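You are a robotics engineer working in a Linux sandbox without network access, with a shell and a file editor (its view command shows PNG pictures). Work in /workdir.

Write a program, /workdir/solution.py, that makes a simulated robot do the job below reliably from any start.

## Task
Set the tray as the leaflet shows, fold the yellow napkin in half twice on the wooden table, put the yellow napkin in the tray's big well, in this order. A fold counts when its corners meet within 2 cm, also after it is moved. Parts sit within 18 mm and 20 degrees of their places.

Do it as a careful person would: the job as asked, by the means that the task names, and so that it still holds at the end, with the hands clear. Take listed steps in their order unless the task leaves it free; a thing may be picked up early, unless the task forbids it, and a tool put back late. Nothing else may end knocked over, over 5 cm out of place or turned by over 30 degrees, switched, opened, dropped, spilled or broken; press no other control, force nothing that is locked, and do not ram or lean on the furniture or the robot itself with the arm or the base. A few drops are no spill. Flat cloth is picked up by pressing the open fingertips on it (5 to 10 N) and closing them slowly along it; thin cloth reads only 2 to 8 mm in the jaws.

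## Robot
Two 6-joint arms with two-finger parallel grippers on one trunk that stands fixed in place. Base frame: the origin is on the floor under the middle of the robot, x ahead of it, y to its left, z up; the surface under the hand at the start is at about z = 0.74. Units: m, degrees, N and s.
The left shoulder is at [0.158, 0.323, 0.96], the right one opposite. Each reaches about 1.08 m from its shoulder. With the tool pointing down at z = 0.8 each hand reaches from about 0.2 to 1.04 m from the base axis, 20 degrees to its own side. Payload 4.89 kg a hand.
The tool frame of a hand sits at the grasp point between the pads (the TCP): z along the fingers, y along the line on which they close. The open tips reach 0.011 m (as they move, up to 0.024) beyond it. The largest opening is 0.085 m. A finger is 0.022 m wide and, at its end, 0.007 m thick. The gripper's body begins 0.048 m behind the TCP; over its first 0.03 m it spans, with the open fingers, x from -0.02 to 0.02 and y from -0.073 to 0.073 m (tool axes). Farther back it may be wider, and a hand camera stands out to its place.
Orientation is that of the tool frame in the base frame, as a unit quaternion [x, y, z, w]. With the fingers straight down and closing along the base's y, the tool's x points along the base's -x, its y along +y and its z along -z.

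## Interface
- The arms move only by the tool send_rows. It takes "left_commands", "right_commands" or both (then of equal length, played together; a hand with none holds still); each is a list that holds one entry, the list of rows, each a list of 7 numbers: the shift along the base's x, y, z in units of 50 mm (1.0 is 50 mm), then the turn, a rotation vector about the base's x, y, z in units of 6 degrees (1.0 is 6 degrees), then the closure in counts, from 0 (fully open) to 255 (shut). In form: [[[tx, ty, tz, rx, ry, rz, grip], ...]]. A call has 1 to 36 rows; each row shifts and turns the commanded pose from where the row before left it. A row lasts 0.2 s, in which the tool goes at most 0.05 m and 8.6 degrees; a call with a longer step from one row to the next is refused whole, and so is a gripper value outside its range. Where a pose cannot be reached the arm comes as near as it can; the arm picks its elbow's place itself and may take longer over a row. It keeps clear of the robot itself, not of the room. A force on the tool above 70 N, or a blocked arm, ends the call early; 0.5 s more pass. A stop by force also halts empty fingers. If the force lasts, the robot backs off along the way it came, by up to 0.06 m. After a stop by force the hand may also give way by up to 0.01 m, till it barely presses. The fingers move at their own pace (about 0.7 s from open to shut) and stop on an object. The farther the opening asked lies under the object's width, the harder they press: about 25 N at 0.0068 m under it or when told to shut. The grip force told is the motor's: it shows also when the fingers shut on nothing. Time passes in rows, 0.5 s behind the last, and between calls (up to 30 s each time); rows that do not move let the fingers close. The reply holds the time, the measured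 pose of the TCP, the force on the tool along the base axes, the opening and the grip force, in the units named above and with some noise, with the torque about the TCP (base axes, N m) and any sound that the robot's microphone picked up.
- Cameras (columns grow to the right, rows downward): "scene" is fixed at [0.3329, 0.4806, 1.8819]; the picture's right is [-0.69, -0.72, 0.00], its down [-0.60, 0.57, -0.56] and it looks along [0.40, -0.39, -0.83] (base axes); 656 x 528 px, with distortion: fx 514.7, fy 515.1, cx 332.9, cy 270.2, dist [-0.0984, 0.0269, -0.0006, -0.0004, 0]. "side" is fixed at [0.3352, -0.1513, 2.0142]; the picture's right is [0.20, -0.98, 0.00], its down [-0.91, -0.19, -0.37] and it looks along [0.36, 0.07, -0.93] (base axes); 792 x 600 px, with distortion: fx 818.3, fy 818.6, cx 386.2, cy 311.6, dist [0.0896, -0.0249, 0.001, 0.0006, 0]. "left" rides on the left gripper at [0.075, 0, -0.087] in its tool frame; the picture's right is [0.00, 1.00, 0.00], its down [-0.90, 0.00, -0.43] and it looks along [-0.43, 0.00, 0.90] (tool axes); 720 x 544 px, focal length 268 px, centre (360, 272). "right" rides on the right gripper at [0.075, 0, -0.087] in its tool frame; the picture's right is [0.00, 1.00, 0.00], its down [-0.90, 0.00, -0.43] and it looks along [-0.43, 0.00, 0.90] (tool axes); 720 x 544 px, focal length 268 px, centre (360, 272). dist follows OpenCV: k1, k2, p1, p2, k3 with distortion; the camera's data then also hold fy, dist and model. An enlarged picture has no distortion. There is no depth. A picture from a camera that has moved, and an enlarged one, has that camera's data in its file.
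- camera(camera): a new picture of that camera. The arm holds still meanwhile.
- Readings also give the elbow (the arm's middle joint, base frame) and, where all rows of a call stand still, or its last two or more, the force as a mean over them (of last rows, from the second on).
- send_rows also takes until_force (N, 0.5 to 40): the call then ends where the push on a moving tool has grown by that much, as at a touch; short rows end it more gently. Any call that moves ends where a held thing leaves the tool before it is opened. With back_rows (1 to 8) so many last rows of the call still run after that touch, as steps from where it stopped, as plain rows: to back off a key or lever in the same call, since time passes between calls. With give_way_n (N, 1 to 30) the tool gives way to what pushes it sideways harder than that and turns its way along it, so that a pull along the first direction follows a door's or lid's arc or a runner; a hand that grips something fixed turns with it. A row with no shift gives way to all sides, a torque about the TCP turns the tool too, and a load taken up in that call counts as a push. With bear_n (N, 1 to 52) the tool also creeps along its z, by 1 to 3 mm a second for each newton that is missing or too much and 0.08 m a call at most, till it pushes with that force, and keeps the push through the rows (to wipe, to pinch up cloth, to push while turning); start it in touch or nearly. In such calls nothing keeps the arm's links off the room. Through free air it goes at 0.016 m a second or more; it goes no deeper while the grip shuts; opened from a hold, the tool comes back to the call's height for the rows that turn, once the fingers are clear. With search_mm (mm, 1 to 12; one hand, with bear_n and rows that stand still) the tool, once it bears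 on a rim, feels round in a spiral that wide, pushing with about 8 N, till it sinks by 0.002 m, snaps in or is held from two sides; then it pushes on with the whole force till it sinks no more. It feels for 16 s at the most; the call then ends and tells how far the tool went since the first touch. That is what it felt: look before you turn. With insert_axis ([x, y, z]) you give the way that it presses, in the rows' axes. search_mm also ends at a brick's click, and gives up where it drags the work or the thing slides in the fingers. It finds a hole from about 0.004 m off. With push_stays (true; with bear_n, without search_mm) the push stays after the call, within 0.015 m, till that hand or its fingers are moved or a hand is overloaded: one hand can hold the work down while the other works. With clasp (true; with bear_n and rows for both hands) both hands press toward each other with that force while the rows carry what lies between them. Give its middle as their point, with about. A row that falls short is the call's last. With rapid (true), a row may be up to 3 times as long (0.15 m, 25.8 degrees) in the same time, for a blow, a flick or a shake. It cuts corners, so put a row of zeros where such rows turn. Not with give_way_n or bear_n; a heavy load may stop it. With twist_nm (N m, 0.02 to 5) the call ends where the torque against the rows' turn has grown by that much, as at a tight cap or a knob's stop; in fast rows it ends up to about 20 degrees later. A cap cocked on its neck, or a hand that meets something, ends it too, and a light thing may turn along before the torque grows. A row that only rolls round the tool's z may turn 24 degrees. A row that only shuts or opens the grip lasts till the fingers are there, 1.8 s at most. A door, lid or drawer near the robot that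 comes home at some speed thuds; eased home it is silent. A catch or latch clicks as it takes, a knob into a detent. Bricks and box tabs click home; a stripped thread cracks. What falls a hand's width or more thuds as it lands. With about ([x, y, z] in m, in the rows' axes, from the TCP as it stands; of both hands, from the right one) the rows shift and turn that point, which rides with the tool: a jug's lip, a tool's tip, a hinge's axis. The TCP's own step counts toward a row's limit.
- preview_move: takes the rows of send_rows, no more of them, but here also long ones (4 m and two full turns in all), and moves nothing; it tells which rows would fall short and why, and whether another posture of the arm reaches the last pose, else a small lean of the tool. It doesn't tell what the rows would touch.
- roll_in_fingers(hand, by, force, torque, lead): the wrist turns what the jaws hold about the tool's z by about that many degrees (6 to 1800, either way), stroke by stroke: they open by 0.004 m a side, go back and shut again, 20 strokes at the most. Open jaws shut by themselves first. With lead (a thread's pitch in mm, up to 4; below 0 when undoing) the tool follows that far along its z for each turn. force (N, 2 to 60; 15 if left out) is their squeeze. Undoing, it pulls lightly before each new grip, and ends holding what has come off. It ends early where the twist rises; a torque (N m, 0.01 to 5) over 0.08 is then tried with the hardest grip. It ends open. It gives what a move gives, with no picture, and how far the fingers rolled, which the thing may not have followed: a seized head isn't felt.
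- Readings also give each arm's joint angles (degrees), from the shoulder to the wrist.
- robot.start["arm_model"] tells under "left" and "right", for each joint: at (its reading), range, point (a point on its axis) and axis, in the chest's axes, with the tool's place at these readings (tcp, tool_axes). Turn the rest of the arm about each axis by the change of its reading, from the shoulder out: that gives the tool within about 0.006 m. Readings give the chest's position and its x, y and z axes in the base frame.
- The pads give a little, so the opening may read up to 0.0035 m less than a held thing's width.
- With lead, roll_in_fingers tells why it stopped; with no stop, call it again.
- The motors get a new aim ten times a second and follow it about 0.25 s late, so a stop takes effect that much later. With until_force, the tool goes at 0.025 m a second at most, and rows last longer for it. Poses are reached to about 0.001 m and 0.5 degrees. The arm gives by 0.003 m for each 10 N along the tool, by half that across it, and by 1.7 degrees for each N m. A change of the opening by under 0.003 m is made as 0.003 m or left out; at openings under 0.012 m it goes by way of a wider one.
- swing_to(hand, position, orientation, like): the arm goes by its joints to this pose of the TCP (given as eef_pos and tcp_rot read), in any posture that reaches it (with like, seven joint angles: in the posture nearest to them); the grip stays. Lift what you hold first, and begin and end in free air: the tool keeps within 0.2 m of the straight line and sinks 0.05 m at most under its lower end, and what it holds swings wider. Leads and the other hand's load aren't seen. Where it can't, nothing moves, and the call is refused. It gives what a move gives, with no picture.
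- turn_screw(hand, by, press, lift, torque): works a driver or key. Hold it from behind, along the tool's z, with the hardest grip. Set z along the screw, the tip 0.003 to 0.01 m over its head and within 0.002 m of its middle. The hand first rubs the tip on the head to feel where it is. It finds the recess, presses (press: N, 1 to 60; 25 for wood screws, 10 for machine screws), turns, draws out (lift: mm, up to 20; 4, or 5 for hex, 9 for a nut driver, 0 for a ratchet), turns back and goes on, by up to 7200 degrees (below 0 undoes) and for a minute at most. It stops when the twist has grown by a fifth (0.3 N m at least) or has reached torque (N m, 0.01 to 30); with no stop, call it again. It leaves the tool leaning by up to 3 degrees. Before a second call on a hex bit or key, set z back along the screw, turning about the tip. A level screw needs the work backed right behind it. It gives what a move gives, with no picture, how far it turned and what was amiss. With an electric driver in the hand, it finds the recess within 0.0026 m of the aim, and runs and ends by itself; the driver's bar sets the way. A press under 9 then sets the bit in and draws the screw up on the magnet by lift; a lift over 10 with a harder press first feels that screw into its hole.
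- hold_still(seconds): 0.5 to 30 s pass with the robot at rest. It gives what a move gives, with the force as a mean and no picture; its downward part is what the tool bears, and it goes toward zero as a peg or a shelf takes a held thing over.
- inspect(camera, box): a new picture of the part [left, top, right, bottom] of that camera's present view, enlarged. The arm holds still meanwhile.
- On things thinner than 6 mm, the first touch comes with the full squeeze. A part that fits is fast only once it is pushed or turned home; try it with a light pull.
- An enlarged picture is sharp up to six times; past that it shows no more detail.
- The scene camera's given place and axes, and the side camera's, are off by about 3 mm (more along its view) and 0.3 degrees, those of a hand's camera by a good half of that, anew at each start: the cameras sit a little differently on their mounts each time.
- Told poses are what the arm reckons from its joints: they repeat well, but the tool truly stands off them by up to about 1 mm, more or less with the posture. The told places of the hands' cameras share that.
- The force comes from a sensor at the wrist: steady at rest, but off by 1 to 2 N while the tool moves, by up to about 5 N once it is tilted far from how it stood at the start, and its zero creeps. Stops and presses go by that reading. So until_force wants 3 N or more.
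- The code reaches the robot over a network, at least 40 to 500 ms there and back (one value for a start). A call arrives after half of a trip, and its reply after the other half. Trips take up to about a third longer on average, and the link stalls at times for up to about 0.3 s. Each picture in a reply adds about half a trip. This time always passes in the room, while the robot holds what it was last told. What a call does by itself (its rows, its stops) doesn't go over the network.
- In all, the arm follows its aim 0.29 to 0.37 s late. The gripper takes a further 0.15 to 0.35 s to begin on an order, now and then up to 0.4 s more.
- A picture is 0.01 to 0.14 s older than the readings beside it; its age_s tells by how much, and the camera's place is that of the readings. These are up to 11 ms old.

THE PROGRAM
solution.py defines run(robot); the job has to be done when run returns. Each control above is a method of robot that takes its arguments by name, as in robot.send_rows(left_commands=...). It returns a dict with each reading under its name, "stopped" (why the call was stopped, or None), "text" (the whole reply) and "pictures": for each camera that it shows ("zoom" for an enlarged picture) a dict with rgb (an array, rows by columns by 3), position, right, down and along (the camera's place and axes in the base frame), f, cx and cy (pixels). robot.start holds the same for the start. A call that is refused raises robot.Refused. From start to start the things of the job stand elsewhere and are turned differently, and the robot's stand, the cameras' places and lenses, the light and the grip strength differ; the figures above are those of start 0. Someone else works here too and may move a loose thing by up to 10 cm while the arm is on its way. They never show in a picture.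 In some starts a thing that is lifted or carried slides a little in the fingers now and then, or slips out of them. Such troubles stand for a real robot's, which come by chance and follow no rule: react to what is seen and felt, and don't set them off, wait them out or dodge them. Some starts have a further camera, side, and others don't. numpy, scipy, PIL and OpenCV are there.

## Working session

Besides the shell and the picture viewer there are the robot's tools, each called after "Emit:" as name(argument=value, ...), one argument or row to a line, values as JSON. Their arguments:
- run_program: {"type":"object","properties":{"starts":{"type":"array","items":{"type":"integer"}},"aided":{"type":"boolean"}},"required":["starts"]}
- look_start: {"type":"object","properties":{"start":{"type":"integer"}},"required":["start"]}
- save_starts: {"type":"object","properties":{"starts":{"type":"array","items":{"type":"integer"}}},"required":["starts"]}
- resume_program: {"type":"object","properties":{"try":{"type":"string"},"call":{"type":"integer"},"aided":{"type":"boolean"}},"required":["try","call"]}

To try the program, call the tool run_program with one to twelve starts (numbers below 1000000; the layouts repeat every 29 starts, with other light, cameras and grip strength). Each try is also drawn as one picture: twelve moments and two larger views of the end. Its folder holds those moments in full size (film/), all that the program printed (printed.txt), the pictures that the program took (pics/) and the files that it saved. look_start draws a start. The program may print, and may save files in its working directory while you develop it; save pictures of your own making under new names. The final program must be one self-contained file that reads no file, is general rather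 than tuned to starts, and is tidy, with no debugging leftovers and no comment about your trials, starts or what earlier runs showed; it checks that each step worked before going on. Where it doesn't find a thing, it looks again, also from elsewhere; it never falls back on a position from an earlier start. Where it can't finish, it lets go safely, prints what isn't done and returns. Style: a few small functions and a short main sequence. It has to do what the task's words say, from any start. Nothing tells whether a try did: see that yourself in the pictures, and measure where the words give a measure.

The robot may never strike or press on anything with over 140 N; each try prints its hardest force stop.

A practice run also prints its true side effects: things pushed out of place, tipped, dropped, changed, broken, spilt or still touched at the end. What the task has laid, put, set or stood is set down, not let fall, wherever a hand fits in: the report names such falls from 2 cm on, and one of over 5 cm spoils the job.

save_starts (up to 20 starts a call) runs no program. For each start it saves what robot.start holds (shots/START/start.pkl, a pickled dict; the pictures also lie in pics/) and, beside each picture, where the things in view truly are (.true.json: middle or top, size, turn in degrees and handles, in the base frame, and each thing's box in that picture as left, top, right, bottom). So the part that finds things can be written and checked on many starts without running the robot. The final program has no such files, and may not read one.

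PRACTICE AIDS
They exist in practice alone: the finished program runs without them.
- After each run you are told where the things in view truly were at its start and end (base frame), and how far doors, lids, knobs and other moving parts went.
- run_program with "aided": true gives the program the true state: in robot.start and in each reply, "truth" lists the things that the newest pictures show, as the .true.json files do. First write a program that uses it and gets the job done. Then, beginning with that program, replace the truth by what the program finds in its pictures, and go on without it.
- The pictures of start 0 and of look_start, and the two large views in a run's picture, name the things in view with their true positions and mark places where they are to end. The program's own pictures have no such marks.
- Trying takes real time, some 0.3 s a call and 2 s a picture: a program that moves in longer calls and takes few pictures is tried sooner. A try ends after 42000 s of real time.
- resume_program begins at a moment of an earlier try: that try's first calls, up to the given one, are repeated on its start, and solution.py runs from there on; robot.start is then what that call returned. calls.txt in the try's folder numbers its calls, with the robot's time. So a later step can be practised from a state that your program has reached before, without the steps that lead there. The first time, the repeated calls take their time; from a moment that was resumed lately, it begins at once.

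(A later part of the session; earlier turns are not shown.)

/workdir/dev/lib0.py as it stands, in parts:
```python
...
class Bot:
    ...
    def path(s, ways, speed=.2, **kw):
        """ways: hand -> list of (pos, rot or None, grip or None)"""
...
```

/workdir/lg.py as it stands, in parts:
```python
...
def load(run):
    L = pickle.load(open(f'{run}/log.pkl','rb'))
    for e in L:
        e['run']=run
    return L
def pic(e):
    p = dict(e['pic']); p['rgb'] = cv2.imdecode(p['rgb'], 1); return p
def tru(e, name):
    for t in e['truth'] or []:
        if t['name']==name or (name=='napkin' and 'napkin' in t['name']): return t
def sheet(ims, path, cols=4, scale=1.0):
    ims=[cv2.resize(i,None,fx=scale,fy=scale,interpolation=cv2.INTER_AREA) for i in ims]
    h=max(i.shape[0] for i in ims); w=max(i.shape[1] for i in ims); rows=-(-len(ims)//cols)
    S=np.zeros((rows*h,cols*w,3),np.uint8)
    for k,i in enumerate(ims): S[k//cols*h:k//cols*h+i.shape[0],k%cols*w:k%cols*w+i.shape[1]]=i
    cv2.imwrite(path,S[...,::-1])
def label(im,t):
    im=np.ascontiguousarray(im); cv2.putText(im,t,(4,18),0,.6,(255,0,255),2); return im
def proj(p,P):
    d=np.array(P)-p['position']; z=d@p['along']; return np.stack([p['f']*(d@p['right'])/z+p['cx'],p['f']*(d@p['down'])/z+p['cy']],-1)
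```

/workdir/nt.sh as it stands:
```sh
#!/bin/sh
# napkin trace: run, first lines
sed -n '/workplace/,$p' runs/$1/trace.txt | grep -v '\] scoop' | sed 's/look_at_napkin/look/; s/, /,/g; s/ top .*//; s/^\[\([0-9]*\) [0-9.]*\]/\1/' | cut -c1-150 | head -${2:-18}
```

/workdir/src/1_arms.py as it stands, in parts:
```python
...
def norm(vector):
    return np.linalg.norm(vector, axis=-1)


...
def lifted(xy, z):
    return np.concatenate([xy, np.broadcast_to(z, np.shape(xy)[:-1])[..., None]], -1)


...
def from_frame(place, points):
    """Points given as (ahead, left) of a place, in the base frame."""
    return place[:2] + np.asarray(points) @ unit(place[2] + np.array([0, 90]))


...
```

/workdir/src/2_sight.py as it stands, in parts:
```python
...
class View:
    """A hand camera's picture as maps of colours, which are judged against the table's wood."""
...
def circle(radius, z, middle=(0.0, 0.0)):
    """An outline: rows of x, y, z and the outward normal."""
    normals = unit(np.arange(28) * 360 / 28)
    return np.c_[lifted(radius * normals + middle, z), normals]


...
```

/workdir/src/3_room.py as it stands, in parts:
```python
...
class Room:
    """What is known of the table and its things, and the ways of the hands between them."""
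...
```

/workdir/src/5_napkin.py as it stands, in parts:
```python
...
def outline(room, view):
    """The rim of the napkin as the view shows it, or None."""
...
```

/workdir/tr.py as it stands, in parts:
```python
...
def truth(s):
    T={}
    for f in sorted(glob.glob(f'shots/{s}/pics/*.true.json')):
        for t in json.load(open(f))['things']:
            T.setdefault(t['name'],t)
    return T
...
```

```bash
cd /workdir && ./nt.sh 026_start3 12; ./nt.sh 026_start18 30; cat dev/m5.py; cat lg.py sh.py
```

```text
106 workplace [-3,270,0] [ 6.519000e-01 -1.974000e-01  3.147314e+02]
108 look C [[172,50,1],[210,-25,12],[144,-93,1],[39,109,1]] 03:146 12:96 01:84 32:228 02:146 13:218
108 steps_done 0 [103,2,-12] size [220. 222.] fill 0.75
108 corners [37,108,-105]:0.96 [-15,10,70]:0.62 [0,33,90]:0.71 [152,-124,75]:0.67 [10,-37,1]:0.70
114 slide ['right'] [53,82,51] [317,345,51]
122 look C [[247,120,2],[214,1,1],[85,220,1],[325,378,5]] 03:270 12:255 01:124 32:288 02:191 13:393
122 steps_done 0 [256,202,34] size [311. 284.] fill 0.72
122 corners [213,-1,35]:0.97 [328,378,-147]:0.84 [60,238,-65]:0.65
128 slide ['right'] [218,28,35] [197,-45,35]
136 look C [[256,66,1],[194,-68,1],[32,202,1],[309,345,3]] 03:284 12:315 01:148 32:311 02:262 13:429
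136 steps_done 0 [242,137,28] size [308. 307.] fill 0.77
136 corners [309,343,-153]:0.97 [33,198,-60]:0.96 [194,-68,34]:0.92 [319,28,85]:0.81
128 workplace [0,280,-1] [ 6.531000e-01 -1.962000e-01  3.147341e+02]
130 look C [[169,-7,1],[221,-70,28],[132,-107,1],[64,74,4]] 03:132 12:100 01:86 32:193 02:106 13:214
130 steps_done 0 [123,-27,-7] size [222. 179.] fill 0.74
130 corners [60,73,-113]:0.94 [121,-124,13]:0.60 [192,61,-126]:0.77 [134,40,155]:0.68 [17,-20,-25]:0.76 [248,25,151]:0.73
136 slide ['right'] [71,45,45] [288,360,45]
144 look C [[289,105,1],[195,-17,1],[32,234,1],[294,392,7]] 03:287 12:298 01:154 32:306 02:287 13:420
144 steps_done 0 [234,197,32] size [312. 315.] fill 0.80
144 corners [194,-17,35]:0.94 [295,394,-144]:0.97 [30,232,-58]:0.89 [358,81,96]:0.70
150 slide ['right'] [290,364,50] [318,405,50]
174 TROUBLE the napkin was not found
174 real 1063
def run(robot):
    room = Room(robot); arms = room.arms; known(room)
    bench = np.array([.6026, .0028, -.163]); L, R = holds = [Hold('left', .132, 0), Hold('right', -.128, 0)]
    edge = np.array([*from_frame(room.table, [.0585, .0975]), 0.])
    def both(wl, wr, speed, width):
        arms.go({'left': [L.pose(edge, *p, width) for p in wl], 'right': [R.pose(edge, *p, width) for p in wr]}, speed, width)
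    a = .024
    both([(a + .04, .047, 55), (a, .02, 55), (a, .012, 55)], [(a + .04, .047, 15), (a, .02, 15), (a, .012, 15)], .1, 0.)
    for h in HANDS: dbg(room, h, 'down')
    draw(arms, [L], edge, [(a, .012, 55)] * 3, .1, .018); arms.jaws(['right'], .02)
    for h in HANDS: dbg(room, h, 'open')
    draw(arms, [L], edge, [(a - .015, .012, 55)], .05, .018); arms.jaws(['right'], .04)
    for h in HANDS: dbg(room, h, 'half')
    draw(arms, [L], edge, [(a - .035, .014, 55)], .05, .018); arms.jaws(['right'], .065)
    for h in HANDS: dbg(room, h, 'out')
    arms.go({h: [shifted(arms.pose(h), .06)] for h in HANDS}, .1)
    dbg(room, 'left', 'up')
import pickle, cv2, numpy as np, glob
def load(run):
    L = pickle.load(open(f'{run}/log.pkl','rb'))
    for e in L:
        e['run']=run
    return L
def pic(e):
    p = dict(e['pic']); p['rgb'] = cv2.imdecode(p['rgb'], 1); return p
def tru(e, name):
    for t in e['truth'] or []:
        if t['name']==name or (name=='napkin' and 'napkin' in t['name']): return t
def sheet(ims, path, cols=4, scale=1.0):
    ims=[cv2.resize(i,None,fx=scale,fy=scale,interpolation=cv2.INTER_AREA) for i in ims]
    h=max(i.shape[0] for i in ims); w=max(i.shape[1] for i in ims); rows=-(-len(ims)//cols)
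    S=np.zeros((rows*h,cols*w,3),np.uint8)
    for k,i in enumerate(ims): S[k//cols*h:k//cols*h+i.shape[0],k%cols*w:k%cols*w+i.shape[1]]=i
    cv2.imwrite(path,S[...,::-1])
def label(im,t):
    im=np.ascontiguousarray(im); cv2.putText(im,t,(4,18),0,.6,(255,0,255),2); return im
def proj(p,P):
    d=np.array(P)-p['position']; z=d@p['along']; return np.stack([p['f']*(d@p['right'])/z+p['cx'],p['f']*(d@p['down'])/z+p['cy']],-1)
import sys
from lg import *
run=glob.glob('runs/'+sys.argv[1]+'*')[0]; L=load(run)
L=[e for e in L if any(k in e['tag'] for k in ('napkin','fold','edge','well','dbg','corner','scoop'))]
if len(sys.argv)>2: L=[e for e in L if str(e['n']) in sys.argv[2:]]
ims=[]
for e in L[:12]:
    p=pic(e); im=p['rgb'].copy(); t=tru(e,'napkin')
    if t and 'own_corners' in t:
        for k,c in enumerate(t['own_corners']):
            xy=tuple(int(v) for v in proj(p,c)); cv2.circle(im,xy,4,(255,0,0),1); cv2.putText(im,str(k),(xy[0]+5,xy[1]),0,.5,(255,0,0),1)
    ims.append(label(im[:420,60:660],f"{e['n']} {e['cam']}"))
sheet(ims,'pics/a.png',3,.7)
```

```bash
cd /workdir && cat tr.py | head -30; ./nt.sh 026_start3 26 | tail -14; cat > ol.py <<'EOF'
"""outline overlay: python ol.py RUN S:n,n ..."""
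import sys
for f in ('1_arms','2_sight','3_room','4_tray','5_napkin'): exec(open(f'src/{f}.py').read())
from lg import *
from tr import truth
import re
def room_of(run,s):
    t=truth(s%29)['serving tray']; tr=np.array([*t['centre'][:2],t['yaw']+90]); R=Room.__new__(Room); R.tray=tr
    line=next(l for l in open(f'runs/{run}_start{s}/trace.txt') if 'survey' in l)
    v=[float(x) for x in re.findall(r'-?\d+\.\d*(?:e[-+]\d+)?',line.split('tray')[1].split('leaflet')[0])]
    lf=[float(x) for x in re.findall(r'-?\d+\.\d*',line.split('leaflet')[1].split(']')[0])]
    R.tray=np.array(v[:3]); R.table=np.array([*from_frame(R.tray,v[3:5]),v[2]+v[5]]); R.leaflet=np.array([*from_frame(R.tray,lf),v[2]])
    return R
if __name__=='__main__':
  ims=[]
  for a in sys.argv[2:]:
    s,ns=a.split(':'); s=int(s); L={e['n']:e for e in load(f'runs/{sys.argv[1]}_start{s}')}; R=room_of(sys.argv[1],s)
    for n in ns.split(','):
        e=L[int(n)]; p=pic(e); v=View(p); rim=outline(R,v); im=p['rgb'].copy()
        if rim is not None:
            xy=proj(p,lifted(rim,.743)); 
            for q in xy[::3]: cv2.circle(im,(int(q[0]),int(q[1])),1,(255,0,0),-1)
        ims.append(label(im[:400,110:610],f'{s}:{n}'))
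  sheet(ims,'pics/a.png',3,1)
EOF
python - <<'EOF'
import sys; sys.path.insert(0,'/workdir')
from lg import *
L=load('/workdir/runs/026_start18'); print([(e['n'],e['cam']) for e in L if e['n']>140])
L=load('/workdir/runs/026_start3'); print([(e['n'],e['cam']) for e in L if 'look_at' in e['tag']])
EOF
```

```text
import json,glob,pickle
def truth(s):
    T={}
    for f in sorted(glob.glob(f'shots/{s}/pics/*.true.json')):
        for t in json.load(open(f))['things']:
            T.setdefault(t['name'],t)
    return T
if __name__=='__main__':
  for s in range(20):
    T=truth(s); S=pickle.load(open(f'shots/{s}/start.pkl','rb'))
    print('==',s,list(S['pictures']),S['left_eef_pos'],S['right_eef_pos'],S['chest position'],S['pictures']['scene']['position'],S['pictures'].get('side',{}).get('position'))
    print('  table',T['wooden table'], 'tray',T['serving tray']['centre'],T['serving tray']['yaw'],T['serving tray']['size'])
    print('  ',[(n.split()[-1],t['centre'][:2],t['yaw']) for n,t in T.items() if 'tilt' in t and 'tray' not in n])
    n=T['yellow napkin']; print('  ',n['centre'],n['own_corners'],n['lies_open'],n['top_z'])
145 slide ['left','right'] [114,65,31] [-25,270,0]
149 corner_by left [15,427] 
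150 corner_by right [10,117] C [[221,117,1],[-20,117,-20],[-22,429,-8],[287,412,2]] 03:303 12:312 01:242 32:310 02:396 13:427
155 held right C [[221,117,1],[-31,120,8],[-26,427,7],[287,412,2]] 03:303 12:308 01:253 32:314 02:397 13:433
158 corner_by left [12,421] 
159 corner_by right [20,109] C [[22,112,2],[132,120,82],[132,428,76],[9,420,1]] 03:308 12:308 01:136 32:144 02:343 13:334
166 look C [[18,111,1],[16,112,5],[18,423,1],[9,420,1]] 03:310 12:311 01:4 32:9 02:313 13:308
166 steps_done 0 [75,267,0] size [182. 323.] fill 0.87
166 corners [164,101,86]:0.80 [161,429,-173]:0.85 [8,421,-90]:0.99 [13,108,-2]:0.89 [-3,171,91]:0.61 [-1,279,89]:0.70
169 MOVED C [[18,111,1],[16,112,5],[18,423,1],[9,420,1]] 03:310 12:311 01:4 32:9 02:313 13:308
169 RETRY the napkin has moved
172 look C [[18,111,1],[16,112,5],[18,423,1],[9,420,1]] 03:310 12:311 01:4 32:9 02:313 13:308
172 steps_done 0 [76,265,0] size [184. 320.] fill 0.88
172 corners [161,99,83]:0.80 [8,421,-89]:0.99 [161,428,-175]:0.81 [14,107,0]:0.83 [-3,178,88]:0.61 [-1,290,90]:0.69
[(142, 'right'), (144, 'right'), (146, 'right'), (152, 'right'), (154, 'right'), (156, 'right'), (158, 'right'), (160, 'right'), (162, 'right'), (164, 'right'), (166, 'right'), (168, 'right'), (170, 'right'), (172, 'right'), (174, 'right')]
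[(108, 'right'), (116, 'right'), (118, 'right'), (120, 'right'), (122, 'right'), (130, 'right'), (132, 'right'), (134, 'right'), (136, 'right'), (166, 'right'), (172, 'right'), (178, 'right'), (184, 'right'), (190, 'right'), (196, 'right'), (202, 'right'), (208, 'right'), (214, 'right')]
```

```bash
cd /workdir && python ol.py 026 3:166,116 18:152,156 16:227 12:158
```

```text
(no output)
```

View /workdir/pics/a.png

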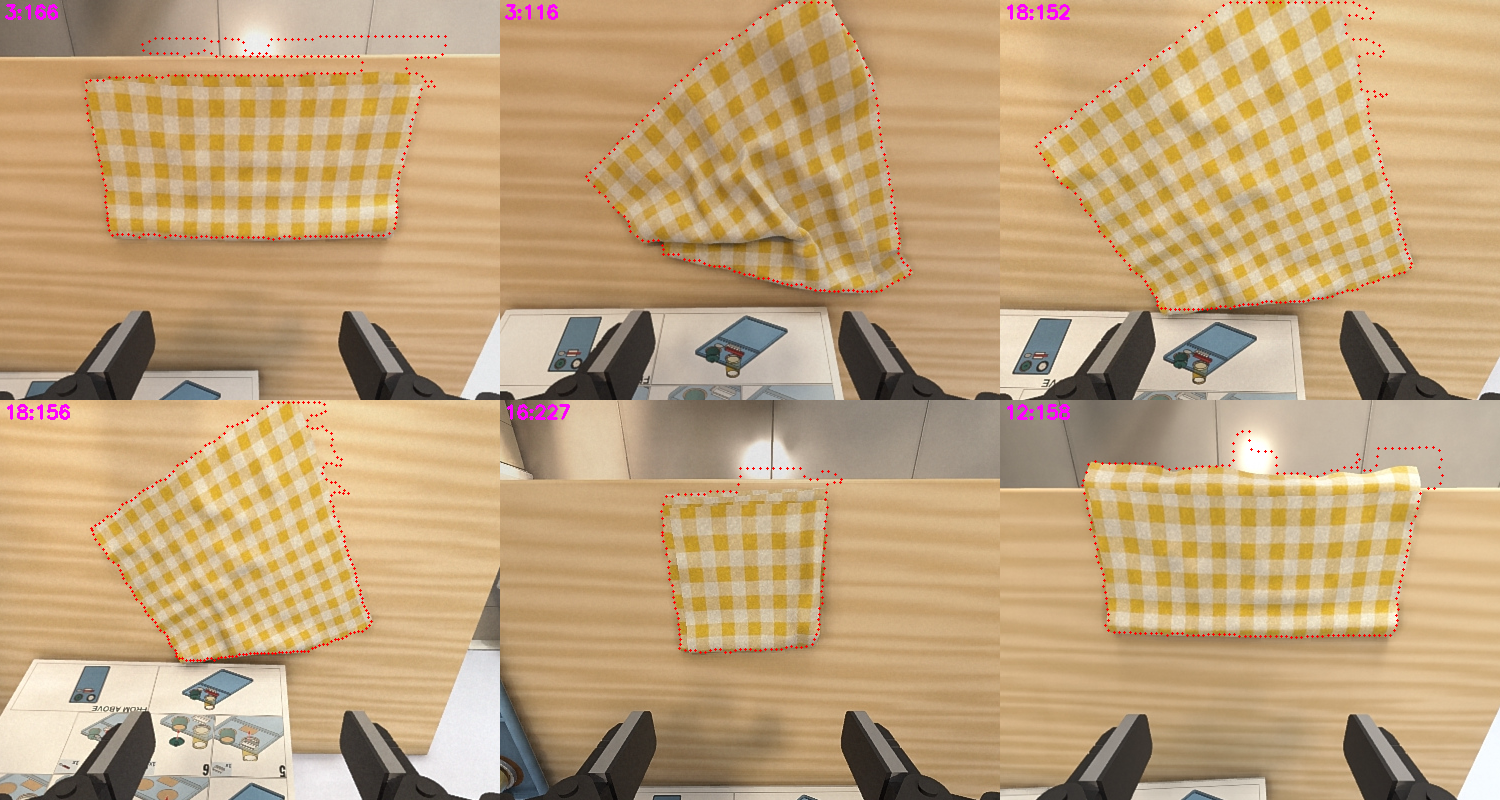

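```bash
cd /workdir && ls -la dev; grep -n "0\.[23][0-9]*, *[0-9]*)\|\.[23][0-9]*, *[0-9]*)" dev/*.py | cut -c1-260 | head -20; for r in 020 021 022 023 024; do echo == $r; head -14 runs/${r}_start13/trace.txt | cut -c1-170; done
```

```text
total 148
drwxr-xr-x 2 agent agent  4096 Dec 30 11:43 .
drwxr-xr-x 8 agent agent  4096 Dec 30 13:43 ..
-rw-r--r-- 1 agent agent  2747 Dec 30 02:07 cl.py
-rw-r--r-- 1 agent agent  5707 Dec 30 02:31 core.py
-rw-r--r-- 1 agent agent   899 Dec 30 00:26 e1.py
-rw-r--r-- 1 agent agent  8270 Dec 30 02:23 e10.py
-rw-r--r-- 1 agent agent  6750 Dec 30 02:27 e11.py
-rw-r--r-- 1 agent agent  7416 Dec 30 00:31 e2.py
-rw-r--r-- 1 agent agent   303 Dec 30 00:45 e3.py
-rw-r--r-- 1 agent agent   740 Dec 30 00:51 e4.py
-rw-r--r-- 1 agent agent  1470 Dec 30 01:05 e5.py
-rw-r--r-- 1 agent agent  1999 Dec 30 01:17 e6.py
-rw-r--r-- 1 agent agent  2370 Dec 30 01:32 e7.py
-rw-r--r-- 1 agent agent   759 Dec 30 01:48 e8.py
-rw-r--r-- 1 agent agent  3941 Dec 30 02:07 e9.py
-rw-r--r-- 1 agent agent  3342 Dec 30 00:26 lib0.py
-rw-r--r-- 1 agent agent  3140 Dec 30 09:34 lib4.py
-rw-r--r-- 1 agent agent   183 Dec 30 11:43 lib5.py
-rw-r--r-- 1 agent agent   340 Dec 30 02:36 m1.py
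-rw-r--r-- 1 agent agent   560 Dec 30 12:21 m2.py
-rw-r--r-- 1 agent agent  1147 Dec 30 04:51 m3.py
-rw-r--r-- 1 agent agent  5046 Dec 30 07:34 m4.py
-rw-r--r-- 1 agent agent  1061 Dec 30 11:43 m5.py
-rw-r--r-- 1 agent agent 13570 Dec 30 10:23 napkin_sweep.py
-rw-r--r-- 1 agent agent  8070 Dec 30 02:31 vis.py
-rw-r--r-- 1 agent agent  5465 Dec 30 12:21 wrap.py
dev/e2.py:105:        for hand, f, l, pitch in (('right', -.08, 0, 0), ('right', -.14, .33, 10), ('left', -.14, .66, 10)):
dev/e5.py:15:    both(a, [(.72,.30,90)], yc=-.1)
dev/e5.py:16:    both(a, [(.64,.30,90),(.62,.275,90)]); nap(a,'side','hang')
dev/e5.py:18:    both(a, [(.66,.245,90),(.88,.04,100),(.905,.005,110)]); C=nap(a,'left','flat'); a.picture('right'); a.picture('side')
dev/m4.py:63:    draw(bench, [(0, .05, 55), (.02, .2, 20), (0.0, .31, 0), (-.06, .31, 0), (-.05, .2, 0)], .15)
dev/m4.py:65:    draw(bench, [(.1, .2, 0), (.13, .18, 10), (.152, .135, 20)], .1)
dev/vis.py:130:LEAFLET = Shape([BOARD[BOARD[:, 0] < 0.11]], "white", [(oblong(0.01, 0.38, 0.02), "white", 0.7), (oblong(0.01, 0.38, 0) - [0.03, 0, 0, 0, 0], "wood", 0.6)], ALL_ROUND)
== 020
[8 317.0] survey tray [ 0.825 -0.419  0.   ] table [-0.22   0.322] 0.3 leaflet [0.168 0.405] 
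[8 317.0] bench [-0.    0.21] right
[11 324.7] look_at_napkin C [[191, 24, 1], [240, -39, 7], [168, -74, 1], [64, 106, 1]] 03:151 12:80 01:81 32:208 02:100 13:228 top 0.79
[11 324.7] corners [65, 107, -106]:0.98 [34, -39, 14]:0.61 [34, 15, -21]:0.70 [181, -86, 98]:0.61 [75, -78, -19]:0.67 [259, 21, 111]:0.63
[17 345.5] slide left [79, 81] [318, 390]
[23 351.2] look_at_napkin C [[291, 145, 1], [249, 20, 1], [59, 267, 1], [324, 425, 3]] 03:283 12:311 01:132 32:309 02:263 13:413 top 0.775
[23 351.2] corners [249, 19, 40]:0.99 [61, 266, -56]:0.98 [327, 425, -148]:0.95 [356, 113, 84]:0.74
[30 370.1] pinch_up left [69, 254, 34] w1.6 right [240, 30, 40] w1.6
[36 382.2] held C [[35, 50, 11], [54, 60, 5], [54, 356, 14], [32, 360, 1]] 03:310 12:296 01:22 32:26 02:307 13:301 top 0.756 [1.6, 1.6]
[46 403.1] look_at_napkin C [[31, 49, 6], [44, 65, 1], [26, 357, 7], [33, 360, 1]] 03:311 12:293 01:21 32:10 02:308 13:295 top 0.753
[46 403.1] packet [0.71  0.105 0.327] [0.156 0.318]
[53 422.5] pinch_up left [170, 361, -90] w2.1 right [42, 361, -90] w1.6
[55 428.3] held C [[31, 44, 0], [47, 60, 1], [43, 61, 6], [132, 148, 5]] 03:146 12:6 01:23 32:125 02:22 13:123 top 0.771 [2.1, 1.6]
[65 447.6] look_at_napkin C [[34, 25, 1], [50, 45, 1], [42, 12, 8], [126, 135, 4]] 03:143 12:34 01:26 32:148 02:17 13:118 top 0.763
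== 021
[9 369.9] survey tray [ 0.825 -0.42   0.   ] table [-0.221  0.322] 0.4 leaflet [0.167 0.406] 
[15 377.4] look_at_napkin C [[292, 145, 1], [249, 20, 1], [60, 267, 1], [325, 426, 3]] 03:283 12:311 01:132 32:309 02:263 13:413 top 0.775
[15 377.4] corners [250, 19, 40]:0.99 [64, 266, -56]:0.97 [328, 425, -148]:0.94 [358, 112, 83]:0.71
[15 377.4] edge []
[18 388.2] touch left -0.2 [0.2, 2.6, 0.9]
[23 406.1] touch right -2.5 [-0.7, -3.5, -1.1]
[24 409.0] bench [-1, 120, 0]
[31 428.3] slid None {'left': np.float64(0.0009659714104489625), 'right': np.float64(0.0016659714104489964)} left C [[203, 54, 1], [-25, -30, -10], [-16, 277, -22], [275,
[34 432.5] over left C [[203, 54, 1], [-23, -29, -15], [-16, 277, -23], [275, 284, 3]] 03:241 12:306 01:241 32:292 02:313 13:433 top 0.765 [60.3, 60.3] [[-0.3, -0.1, 1.3]
[35 432.5] over right C [[203, 54, 1], [-23, -29, -15], [-16, 277, -23], [275, 284, 3]] 03:241 12:306 01:241 32:292 02:313 13:433 top 0.765 [60.3, 60.3] [[-0.3, -0.1, 1.3
[37 435.9] before left C [[203, 54, 1], [-23, -29, -15], [-16, 277, -23], [275, 284, 3]] 03:241 12:306 01:241 32:292 02:313 13:433 top 0.765 [60.1, 60.3] [[0.9, 2.1, 2.0]
[38 435.9] before right C [[203, 54, 1], [-23, -29, -15], [-16, 277, -23], [275, 284, 3]] 03:241 12:306 01:241 32:292 02:313 13:433 top 0.765 [60.1, 60.3] [[0.9, 2.1, 2.0
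[40 438.2] in left C [[203, 54, 1], [-23, -29, -15], [-16, 277, -23], [275, 284, 3]] 03:241 12:306 01:241 32:292 02:313 13:433 top 0.765 [60.1, 60.3] [[1.3, 3.3, 1.1], [0
[41 438.2] in right C [[203, 54, 1], [-23, -29, -15], [-16, 277, -23], [275, 284, 3]] 03:241 12:306 01:241 32:292 02:313 13:433 top 0.765 [60.1, 60.3] [[1.3, 3.3, 1.1], [
== 022
[3 437.9] under left C [[204, 56, 1], [-21, -29, -15], [-16, 277, -23], [275, 286, 3]] 03:241 12:306 01:241 32:292 02:313 13:433 top 0.765 [60.1, 60.3] [[1.7, 4.5, 1.4], 
[4 437.9] under right C [[204, 56, 1], [-21, -29, -15], [-16, 277, -23], [275, 286, 3]] 03:241 12:306 01:241 32:292 02:313 13:433 top 0.765 [60.1, 60.3] [[1.7, 4.5, 1.4],
[6 441.0] lifted left C [[204, 56, 1], [-26, -29, 3], [-30, 278, 3], [275, 286, 3]] 03:241 12:307 01:245 32:305 02:323 13:436 top 0.765 [60.3, 60.3] [[1.6, 3.9, 0.0], [1.
[7 441.0] lifted right C [[204, 56, 1], [-26, -29, 3], [-30, 278, 3], [275, 286, 3]] 03:241 12:307 01:245 32:305 02:323 13:436 top 0.765 [60.3, 60.3] [[1.6, 3.9, 0.0], [1
[10 446.0] shut left C [[204, 56, 1], [-27, -27, 6], [-31, 275, 6], [275, 286, 3]] 03:241 12:302 01:246 32:306 02:321 13:435 top 0.765 [1.6, 1.6] [[1.6, 4.8, 0.7], [0.9, 
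[11 446.0] shut right C [[204, 56, 1], [-27, -27, 6], [-31, 275, 6], [275, 286, 3]] 03:241 12:302 01:246 32:306 02:321 13:435 top 0.765 [1.6, 1.6] [[1.6, 4.8, 0.7], [0.9,
[13 450.5] hang left C [[99, -29, 20], [81, -26, 335], [80, 275, 338], [96, 282, 25]] 03:311 12:301 01:316 32:313 02:440 13:437 top 1.078 [1.6, 1.6] [[0.0, 0.1, 0.4], [0.
[15 455.7] dragged left C [[-19, -28, -62], [144, -26, 158], [143, 275, 160], [-13, 281, -58]] 03:309 12:301 01:274 32:268 02:409 13:407 top 0.9 [1.6, 1.6] [[0.3, 0.3, 1.
[16 455.7] dragged right C [[-17, -28, -62], [144, -26, 158], [143, 275, 160], [-11, 281, -58]] 03:309 12:301 01:273 32:267 02:408 13:406 top 0.9 [1.6, 1.6] [[0.3, 0.3, 1
[18 459.9] laid left C [[-17, -28, -62], [-27, -25, 17], [-29, 274, 18], [-11, 281, -59]] 03:309 12:299 01:80 32:79 02:313 13:316 top 0.758 [1.6, 1.6] [[0.5, 4.2, 1.9], [
[19 459.9] laid right C [[-17, -28, -62], [-27, -25, 17], [-29, 274, 18], [-11, 281, -59]] 03:309 12:299 01:80 32:79 02:313 13:316 top 0.758 [1.6, 1.6] [[0.5, 4.2, 1.9], 
[24 475.0] look_at_napkin C [[-17, -28, -62], [-20, -26, -19], [-19, 280, -17], [-12, 281, -59]] 03:309 12:306 01:43 32:43 02:311 13:310 top 0.755
[24 475.0] real 316
== 023
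[2 457.5] drag 0.164 left C [[-17, -28, -62], [156, -25, 158], [155, 275, 161], [-11, 281, -58]] 03:309 12:300 01:280 32:275 02:414 13:410 top 0.901 [1.6, 1.6] [[0.3, 0.8
[4 459.1] drag 0.17600000000000002 left C [[-17, -28, -62], [168, -26, 159], [166, 274, 161], [-11, 281, -58]] 03:309 12:300 01:288 32:282 02:418 13:416 top 0.901 [1.6, 1
[6 460.9] drag 0.18800000000000003 left C [[-15, -29, -48], [180, -26, 158], [179, 275, 160], [-10, 281, -44]] 03:310 12:301 01:284 32:278 02:416 13:414 top 0.9 [1.6, 1.6
[8 462.3] drag 0.20000000000000004 left C [[-24, -29, -27], [192, -25, 158], [190, 274, 160], [-20, 282, -25]] 03:311 12:299 01:284 32:280 02:415 13:416 top 0.9 [1.6, 1.6
[9 462.3] dragged right C [[-23, -29, -27], [191, -25, 158], [190, 274, 160], [-19, 282, -25]] 03:311 12:299 01:283 32:279 02:415 13:415 top 0.9 [1.6, 1.6] [[0.2, 0.2, 1.
[16 480.9] halved left C [[-19, -29, -34], [-20, -27, -18], [-19, 279, -16], [-17, 282, -30]] 03:311 12:306 01:16 32:14 02:309 13:309 top 0.755 [18.5, 85.3] [[0.6, 0.0, 1
[22 495.5] scooped left C [[-18, -29, -35], [-20, -27, -18], [-25, 267, 7], [-9, 275, 3]] 03:306 12:295 01:17 32:18 02:299 13:303 top 0.755 [2.3, 85.3] [[0.8, 4.6, 4.2], 
[24 499.3] mid right C [[-17, -28, -35], [-21, -27, -17], [-25, 122, 134], [-6, 122, 142]] 03:232 12:212 01:18 32:21 02:226 13:218 top 0.883 [2.3, 85.3] [[1.2, 4.3, 1.1],
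[26 503.1] over right C [[-16, -31, -36], [-25, -29, -12], [-26, -18, 17], [-9, -33, 14]] 03:51 12:31 01:26 32:23 02:55 13:31 top 0.772 [2.3, 85.3] [[1.4, 5.1, 1.4], [-0.
[30 511.6] quartered left C [[-14, -31, -36], [-22, -30, -15], [-23, -32, -7], [-22, -37, 8]] 03:45 12:8 01:22 32:16 02:30 13:24 top 0.772 [18.5, 85.3] [[-0.2, -0.3, 0.9]
[30 511.6] real 355
== 024
[9 367.8] survey tray [ 0.825 -0.419  0.   ] table [-0.22   0.322] 0.3 leaflet [0.168 0.403] 
[11 372.0] workplace [-2, 100, 0] [ 0.6026  0.0028 -0.163 ]
[17 378.0] look_at_napkin C [[291, 145, 1], [248, 20, 1], [59, 267, 1], [323, 425, 3]] 03:283 12:311 01:132 32:309 02:263 13:413 top 0.775
[17 378.0] corners [250, 21, 41]:0.99 [62, 266, -57]:0.98 [326, 425, -148]:0.94 [357, 113, 85]:0.77
[24 400.3] slide ['left', 'right'] [156, 143, 38] [-26, 100, 0]
[28 412.3] corner_by left [-22, 251] 
[29 412.3] corner_by right [-10, -47] C [[179, 3, 1], [-24, -52, -15], [-22, 255, -16], [281, 255, 3]] 03:271 12:307 01:211 32:304 02:323 13:433 top 0.766
[34 423.4] held right C [[178, 2, 1], [-30, -51, 8], [-28, 254, 8], [281, 255, 3]] 03:273 12:305 01:215 32:309 02:325 13:436 top 0.766 [1.6, 1.6]
[34 423.4] scoop [1.6, 1.6]
[37 432.8] corner_by left [59, 256] 
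[38 432.8] corner_by right [58, -57] C [[59, -56, 1], [117, -52, 120], [119, 254, 121], [58, 256, 1]] 03:312 12:306 01:132 32:135 02:338 13:336 top 0.861
[45 451.1] look_at_napkin C [[59, -56, 1], [52, -57, 1], [43, 251, 1], [58, 256, 1]] 03:312 12:308 01:7 32:16 02:307 13:313 top 0.754
[45 451.1] packet [129, 96, 2] size [157. 318.]
[52 472.5] slide ['left', 'right'] [129, 96, 2] [133, 99, 90]
```

```bash
cd /workdir && ls; ls /workdir/tries 2>/dev/null | tail; find / -name calls.txt -mmin -400 2>/dev/null | head -20
```

```text
data.py
dev
ev.py
ev2.py
ev3.py
geo.py
ik.py
ik2.py
last.py
lay.py
lg.py
mk.sh
mont.py
nt.sh
ol.py
pics
runs
sh.py
shots
so.py
so2.py
solution.py
src
start0
tr.py
tv.py
```

```bash
cd /workdir && ls runs/026_start9 | head; ls runs/026_start9/pics | tail -3; tail -12 runs/026_start9/calls.txt | cut -c1-250; echo;  tail -8 runs/026_start16/calls.txt | cut -c1-250; echo; tail -12 runs/026_start2/trace.txt | cut -c1-250
```

```text
calls.txt
film
film.png
log.pkl
pics
printed.txt
solution.py
trace.txt
319_left.png
325_left.json
325_left.png
277 494.1 s send_rows
278 495.9 s send_rows
279 501.5 s send_rows
280 503.2 s send_rows
281 506.4 s send_rows
282 506.4 s camera
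283 511.2 s send_rows
284 516.6 s send_rows
285 517.9 s send_rows
286 519.2 s send_rows
287 520.5 s send_rows
288 525.8 s send_rows

275 554.6 s send_rows
276 554.8 s camera
277 556.8 s send_rows
278 557.0 s camera
279 560.4 s send_rows
280 565.9 s send_rows
281 567.4 s send_rows
282 568.8 s send_rows

[120 204.2] relay_plan (None, None)
[131 238.1] seek rest
[131 238.1] draw_nearer rest [ 0.993 -0.47  84.868]
[131 238.1] relay_plan (Grip(name='rest', hand='right', turn=-90, pitch=10, roll=-4), array([  0.6680871 ,   0.19728943, 135.42556117]))
[134 246.1] sighted rest none shift 0.0 score 0.05 foot 0.745
[136 247.4] sighted rest none shift 0.0 score 0.05 foot 0.745
[141 255.8] seek rest
[141 255.8] pick Grip(name='rest', hand='right', turn=-90, pitch=10, roll=-4) False width 0.0853
[141 255.8] relay_plan (None, None)
[147 274.6] STOP stopped in row 2 (right hand): the arm was blocked (forearm on something outside); the commanded pose is now the measured one
[147 274.6] TROUBLE stopped in row 2 (right hand): the arm was blocked (forearm on something outside); the commanded pose is now the measured one
[147 274.6] real 834
```

```bash
cd /workdir && cut -c1-200 runs/026_start2/trace.txt | head -60; cat runs/026_start2/printed.txt | tail -20 | cut -c1-300
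```

```text
[9 16.0] survey tray [ 0.822 -0.371 -0.255] table [-0.224  0.328] 0.0 leaflet [0.17  0.391] glass err 5.6 saucer err 3.9 pot err 4.2 rest err 6.0/-0 lid err 1.1 spoon err 3.2/-0
[9 16.0] relay_plan (Grip(name='saucer', hand='left', turn=0, pitch=0, roll=0), array([ 6.66307842e-01, -2.02706617e-01,  2.89714063e+02]))
[11 24.2] sighted saucer err 3.0 foot 0.74 tilt 0 shift 1.1 score 0.77 foot 0.740
[13 25.9] sighted saucer err 3.5 foot 0.74 tilt 0 shift 0.8 score 0.56 foot 0.740
[15 27.7] sighted saucer err 3.5 foot 0.74 tilt 0 shift 0.0 score 0.54 foot 0.740
[16 30.1] pick Grip(name='saucer', hand='left', turn=0, pitch=0, roll=0) True width 0.0596
[19 36.8] sighted saucer err 5.5 foot 0.84 tilt 0 shift 4.7 score 0.56 foot 0.840
[22 41.3] seat [ 0.2 -0.4  0. ]
[25 44.2] sighted saucer err 4.0 foot 0.74 tilt 0 shift 3.8 score 0.84 foot 0.740
[25 44.2] carry saucer to [0.666, -0.203, 289.714] 0.74 true [0.666, -0.2, 0.745] tilt 0
[28 52.3] sighted saucer err 1.3 foot 0.74 tilt 0 shift 3.1 score 0.84 foot 0.740
[30 54.0] sighted saucer err 1.3 foot 0.74 tilt 0 shift 0.0 score 0.80 foot 0.740
[32 55.6] sighted saucer err 1.2 foot 0.74 tilt 0 shift 0.4 score 0.72 foot 0.740
[33 58.0] pick Grip(name='saucer', hand='right', turn=90, pitch=0, roll=0) True width 0.0596
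[36 62.9] sighted saucer err 0.9 foot 0.844 tilt 3 shift 1.1 score 0.87 foot 0.844
[39 67.9] seat [ 0.1  0.3 -1. ]
[42 71.0] sighted saucer err 0.9 foot 0.745 tilt 0 shift 1.1 score 0.71 foot 0.745
[42 71.0] carry saucer to [0.952, -0.322, 269.745] 0.745 true [0.952, -0.322, 0.75] tilt 0
[44 75.2] sighted glass err 0.9 foot 0.74 tilt 0 shift 6.1 score 0.79 foot 0.740
[46 76.5] sighted glass err 1.9 foot 0.74 tilt 0 shift 2.4 score 0.71 foot 0.740
[48 80.0] sighted glass err 3.1 foot 0.74 tilt 0 shift 2.7 score 0.46 foot 0.740
[49 82.4] pick Grip(name='glass', hand='right', turn=45, pitch=0, roll=0) True width 0.0555
[52 88.9] sighted glass err 1.8 foot 0.848 tilt 0 shift 1.7 score 0.54 foot 0.848
[55 93.8] seat [-0.3  0.1  0.1]
[58 96.7] sighted glass err 1.1 foot 0.749 tilt 0 shift 1.2 score 0.68 foot 0.749
[58 96.7] carry glass to [0.951, -0.323, 314.745] 0.749 true [0.951, -0.322, 0.783] tilt 0
[60 102.1] sighted pot err 2.5 foot 0.74 tilt 0 shift 1.7 score 0.65 foot 0.740
[62 103.6] sighted pot none shift 0.0 score 0.00 foot 0.740
[64 105.1] sighted pot none shift 0.0 score 0.00 foot 0.740
[64 105.1] pick Grip(name='pot', hand='right', turn=45, pitch=10, roll=0) False width 0.0784
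[66 106.8] sighted pot err 2.5 foot 0.74 tilt 0 shift 2.4 score 0.67 foot 0.740
[68 108.4] sighted pot err 2.9 foot 0.74 tilt 0 shift 0.7 score 0.61 foot 0.740
[70 110.9] sighted pot err 3.4 foot 0.74 tilt 0 shift 0.7 score 0.59 foot 0.740
[71 113.5] pick Grip(name='pot', hand='right', turn=45, pitch=0, roll=0) True width 0.0532
[74 120.6] sighted pot err 2.8 foot 0.846 tilt 0 shift 0.0 score 0.53 foot 0.846
[77 125.2] seat [0.  0.3 0.2]
[80 128.4] sighted pot err 1.0 foot 0.745 tilt 0 shift 1.7 score 0.68 foot 0.745
[80 128.4] carry pot to [0.952, -0.422, 344.745] 0.745 true [0.953, -0.42, 0.762] tilt 0
[80 128.4] relay_plan (Grip(name='rest', hand='left', turn=-90, pitch=0, roll=0), array([6.67998137e-01, 1.77289623e-01, 4.94486252e+02]))
[83 136.4] sighted rest err 4.6/-0 foot 0.74 tilt 0 shift 4.8 score 0.99 foot 0.740
[85 138.1] sighted rest err 4.4/-0 foot 0.74 tilt 0 shift 1.1 score 0.93 foot 0.740
[87 140.1] sighted rest err 5.5/-0 foot 0.74 tilt 0 shift 1.1 score 0.97 foot 0.740
[88 142.5] pick Grip(name='rest', hand='left', turn=-90, pitch=0, roll=0) True width 0.056
[89 144.2] STOP stopped in row 5 (left hand): the held thing left the tool; the commanded pose is now the measured one
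[91 145.2] sighted rest none shift 0.0 score 0.00 foot 0.740
[95 151.9] seek rest
[95 151.9] carry rest to [0.668, 0.177, 494.486] 0.74 true [0.889, 0.11, 0.758] tilt 90
[98 160.1] sighted rest none shift 0.0 score 0.08 foot 0.745
[100 161.4] sighted rest none shift 0.0 score 0.08 foot 0.745
[105 171.0] seek rest
[105 171.0] pick Grip(name='rest', hand='right', turn=-90, pitch=10, roll=0) False width 0.0853
[108 179.8] sighted rest none shift 0.0 score 0.03 foot 0.745
[110 181.2] sighted rest none shift 0.0 score 0.02 foot 0.745
[112 183.8] seek rest
[112 183.8] pick Grip(name='rest', hand='right', turn=-90, pitch=10, roll=0) False width 0.0853
[112 183.8] relay_plan (None, None)
[120 204.2] seek rest
[120 204.2] draw_nearer rest [  1.111  -0.341 117.974]
[120 204.2] relay_plan (None, None)
[131 238.1] seek rest
Not done: stopped in row 2 (right hand): the arm was blocked (forearm on something outside); the commanded pose is now the measured one
```

View /workdir/runs/026_start2/film.png

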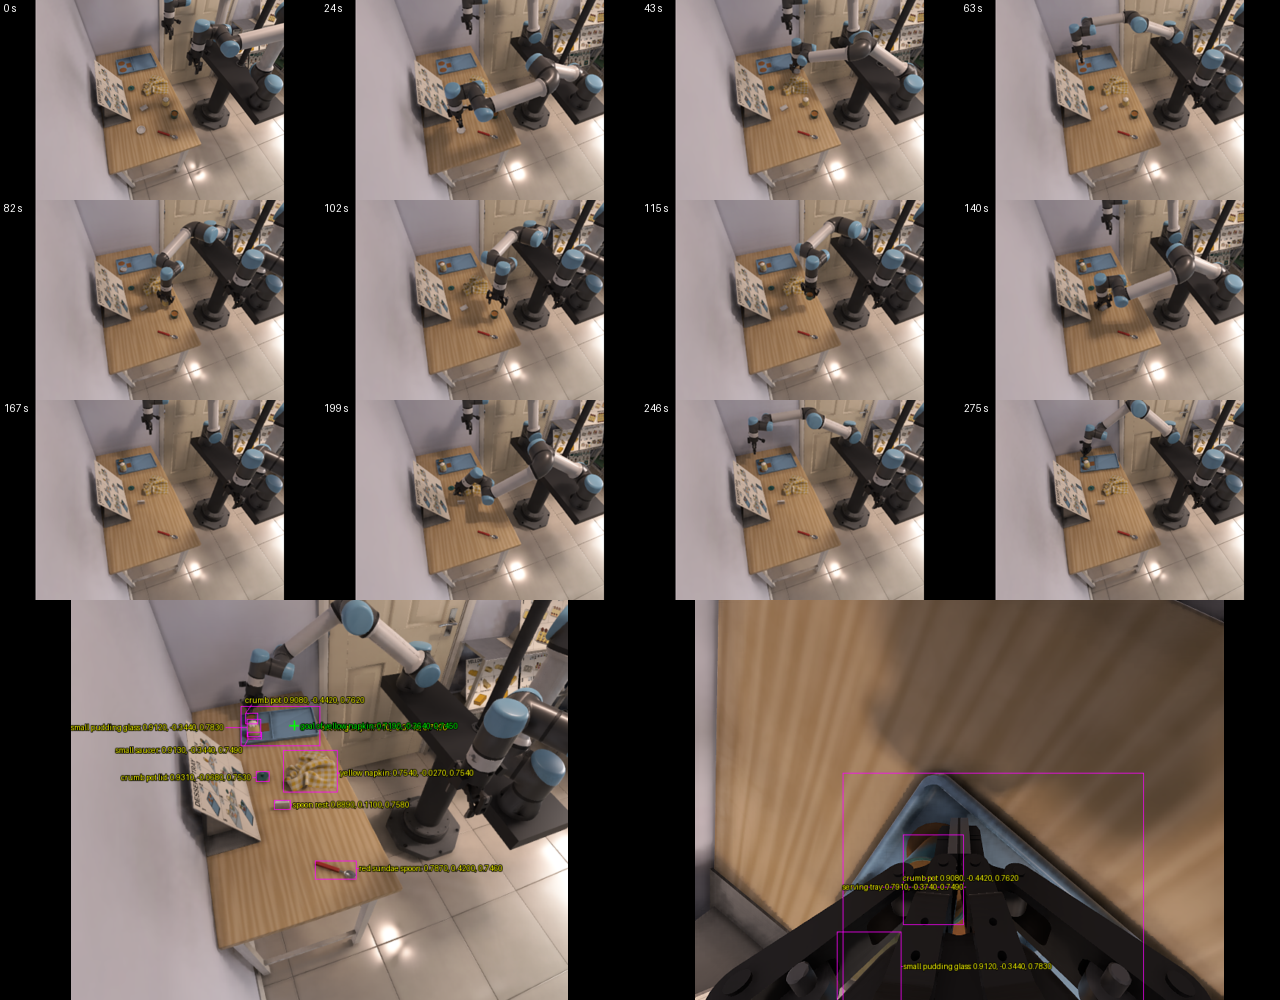

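```bash
cd /workdir && grep -l "left the tool" runs/*/trace.txt | while read f; do echo "== $f"; grep -A4 "left the tool" $f | grep -v sighted | cut -c1-170; done; ls -d runs/*/ | wc -l; for r in $(ls runs | cut -d_ -f1 | sort -u); do echo -n "$r:$(ls -d runs/${r}_* | sed 's/.*start//' | sort -n | tr '\n' ',') "; done
```

```text
== runs/016_start15/trace.txt
[79 146.1] STOP stopped in row 5 (right hand): the held thing left the tool; the commanded pose is now the measured one
[80 146.1] carry glass to [  1.001  -0.321 314.745] 0.749 true [0.728, 0.16, 0.774]
== runs/016_start19/trace.txt
[17 31.7] STOP stopped in row 19 (right hand): the held thing left the tool; the commanded pose is now the measured one
[18 31.7] carry saucer to [  0.519  -0.827 315.097] 0.745 true [0.518, -0.821, 0.75]
== runs/021_start13/trace.txt
[45 445.1] STOP stopped in row 14 (left hand): the held thing left the tool; the commanded pose is now the measured one
[45 445.1] Traceback (most recent call last):
  File "solution.py", line 1126, in run
    try: job(SPY)
         ~~~^^^^^
--
<run_path>.Trouble: stopped in row 14 (left hand): the held thing left the tool; the commanded pose is now the measured one

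[45 445.1] real 320
== runs/026_start2/trace.txt
[89 144.2] STOP stopped in row 5 (left hand): the held thing left the tool; the commanded pose is now the measured one
[95 151.9] seek rest
[95 151.9] carry rest to [0.668, 0.177, 494.486] 0.74 true [0.889, 0.11, 0.758] tilt 90
66
002:0, 003:0, 004:0,3, 005:3, 006:0, 007:0, 008:0, 009:0, 010:0, 011:0, 012:1,2,4,5,6,7,8,9,11,12,14,18, 013:7, 014:3,8,9,11,13,15,16,17,18,19, 015:0, 016:3,8,9,11,13,15,16,17,18,19, 017:13, 018:13, 019:13, 020:13, 021:13, 022:13, 023:13, 024:13, 025:13, 026:0,1,2,3,4,5,6,9,11,12,16,18, 
```

```bash
cd /workdir && grep -l "left the tool" runs/*/* 2>/dev/null | head -20; echo; for r in 016_start15 016_start19; do echo == $r; grep -v "sighted" runs/$r/trace.txt | cut -c1-150 | grep -A12 "left the tool"; done; sed -n '/\[1[0-9] /p' runs/016_start19/trace.txt | cut -c1-150; grep -c . runs/014_start15/trace.txt; grep -i "stop\|false" runs/014_start{15,19}/trace.txt runs/012_start2/trace.txt | cut -c1-200 | head
```

```text
runs/016_start15/trace.txt
runs/016_start19/trace.txt
runs/021_start13/printed.txt
runs/021_start13/trace.txt
runs/026_start2/trace.txt

== 016_start15
[79 146.1] STOP stopped in row 5 (right hand): the held thing left the tool; the commanded pose is now the measured one
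[80 146.1] carry glass to [  1.001  -0.321 314.745] 0.749 true [0.728, 0.16, 0.774]
[87 157.7] pick Grip(name='glass', hand='right', turn=45, pitch=10, roll=0) True width 0.0552
[95 172.8] carry glass to [  1.001  -0.321 314.745] 0.749 true [0.997, -0.321, 0.783]
[95 172.8] relay_plan (Grip(name='pot', hand='left', turn=0, pitch=0, roll=0), array([7.19592137e-01, 1.00898693e-01, 3.38298030e+02]))
[103 190.0] pick Grip(name='pot', hand='left', turn=0, pitch=0, roll=0) True width 0.054
[111 203.4] carry pot to [7.20000e-01 1.01000e-01 3.38298e+02] 0.74 true [0.724, 0.099, 0.757]
[119 221.4] pick Grip(name='pot', hand='right', turn=60, pitch=10, roll=0) True width 0.0536
[127 237.2] carry pot to [  1.004  -0.421 329.745] 0.745 true [1.005, -0.421, 0.762]
[134 250.3] pick Grip(name='rest', hand='right', turn=-90, pitch=10, roll=0) True width 0.056
[142 265.2] carry rest to [ 0.941 -0.371 89.745] 0.745 true [0.952, -0.369, 0.751]
[149 277.2] pick Grip(name='lid', hand='right', turn=45, pitch=20, roll=0) True width 0.0136
[157 293.3] carry lid to [  1.024  -0.419 315.765] 0.776 true [1.02, -0.419, 0.793]
== 016_start19
[17 31.7] STOP stopped in row 19 (right hand): the held thing left the tool; the commanded pose is now the measured one
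[18 31.7] carry saucer to [  0.519  -0.827 315.097] 0.745 true [0.518, -0.821, 0.75]
[25 40.5] pick Grip(name='saucer', hand='right', turn=315, pitch=0, roll=0) False width 0.0808
[32 48.2] pick Grip(name='saucer', hand='right', turn=315, pitch=0, roll=0) False width 0.0808
[39 55.9] pick Grip(name='saucer', hand='right', turn=315, pitch=0, roll=0) False width 0.0808
[46 63.8] pick Grip(name='saucer', hand='right', turn=315, pitch=0, roll=0) False width 0.0808
[53 71.4] pick Grip(name='saucer', hand='right', turn=315, pitch=0, roll=0) False width 0.0808
[60 79.0] pick Grip(name='saucer', hand='right', turn=315, pitch=0, roll=0) False width 0.0808
[67 86.6] pick Grip(name='saucer', hand='right', turn=315, pitch=0, roll=0) False width 0.0808
[67 86.6] real 244
[10 18.6] sighted saucer err 2.3 foot 0.74 tilt 0 shift 2.7 score 0.97 foot 0.740
[12 20.6] sighted saucer err 2.3 foot 0.74 tilt 0 shift 0.0 score 0.89 foot 0.740
[14 22.6] sighted saucer err 3.3 foot 0.74 tilt 0 shift 1.1 score 0.88 foot 0.740
[15 25.2] pick Grip(name='saucer', hand='right', turn=0, pitch=0, roll=0) True width 0.0588
[17 31.7] STOP stopped in row 19 (right hand): the held thing left the tool; the commanded pose is now the measured one
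[18 31.7] sighted saucer err 1.6 foot 0.745 tilt 0 shift 7.4 score 0.54 foot 0.740
[18 31.7] carry saucer to [  0.519  -0.827 315.097] 0.745 true [0.518, -0.821, 0.75]
22grep: runs/012_start2/trace.txt: No such file or directory
```

```bash
cd /workdir && python - <<'EOF'
from lg import *
L=load('runs/026_start2'); ims=[]
for e in L:
    t=tru(e,'spoon rest')
    if t is None or e['n']<83: continue
    p=pic(e); x,y=proj(p,t['centre']); d=np.linalg.norm(np.array(t['centre'])-p['position'])
    r=int(268*.06/d)+4
    if not(0<x<720 and 0<y<544): continue
    print(e['n'],e['cam'],e['tag'][:30],round(d,2),t['tilt'],t['yaw'],t['size'])
    im=cv2.copyMakeBorder(p['rgb'],200,200,200,200,0)[int(y)+200-r:int(y)+200+r,int(x)+200-r:int(x)+200+r]
    ims.append(label(cv2.resize(im,(250,250),interpolation=cv2.INTER_CUBIC),str(e['n'])))
print(t)
sheet(ims[:10],'pics/a.png',5,1)
EOF
```

```text
83 left pick<g<set_part<run 0.22 0 17.0 [0.056, 0.036, 0.013]
85 left pick<g<set_part<run 0.15 0 17.0 [0.056, 0.036, 0.013]
87 left pick<g<set_part<run 0.13 0 17.0 [0.056, 0.036, 0.013]
91 left relocate<carry<g<set_part 0.23 90 -14.0 [0.056, 0.036, 0.013]
93 left look<seek<g<relocate 0.36 90 -14.0 [0.056, 0.036, 0.013]
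95 left look<seek<g<relocate 0.41 90 -14.0 [0.056, 0.036, 0.013]
105 left look<seek<g<relocate 0.41 90 -14.0 [0.056, 0.036, 0.013]
120 left look<seek<g<draw_nearer 0.35 90 -14.0 [0.056, 0.036, 0.013]
131 left look<seek<g<draw_nearer 0.41 90 -14.0 [0.056, 0.036, 0.013]
141 left look<seek<g<relocate 0.41 90 -14.0 [0.056, 0.036, 0.013]
{'name': 'spoon rest', 'centre': [0.889, 0.11, 0.758], 'size': [0.056, 0.036, 0.013], 'yaw': -14.0, 'tilt': 90, 'foot_top_z': [0.74, 0.776]}
```

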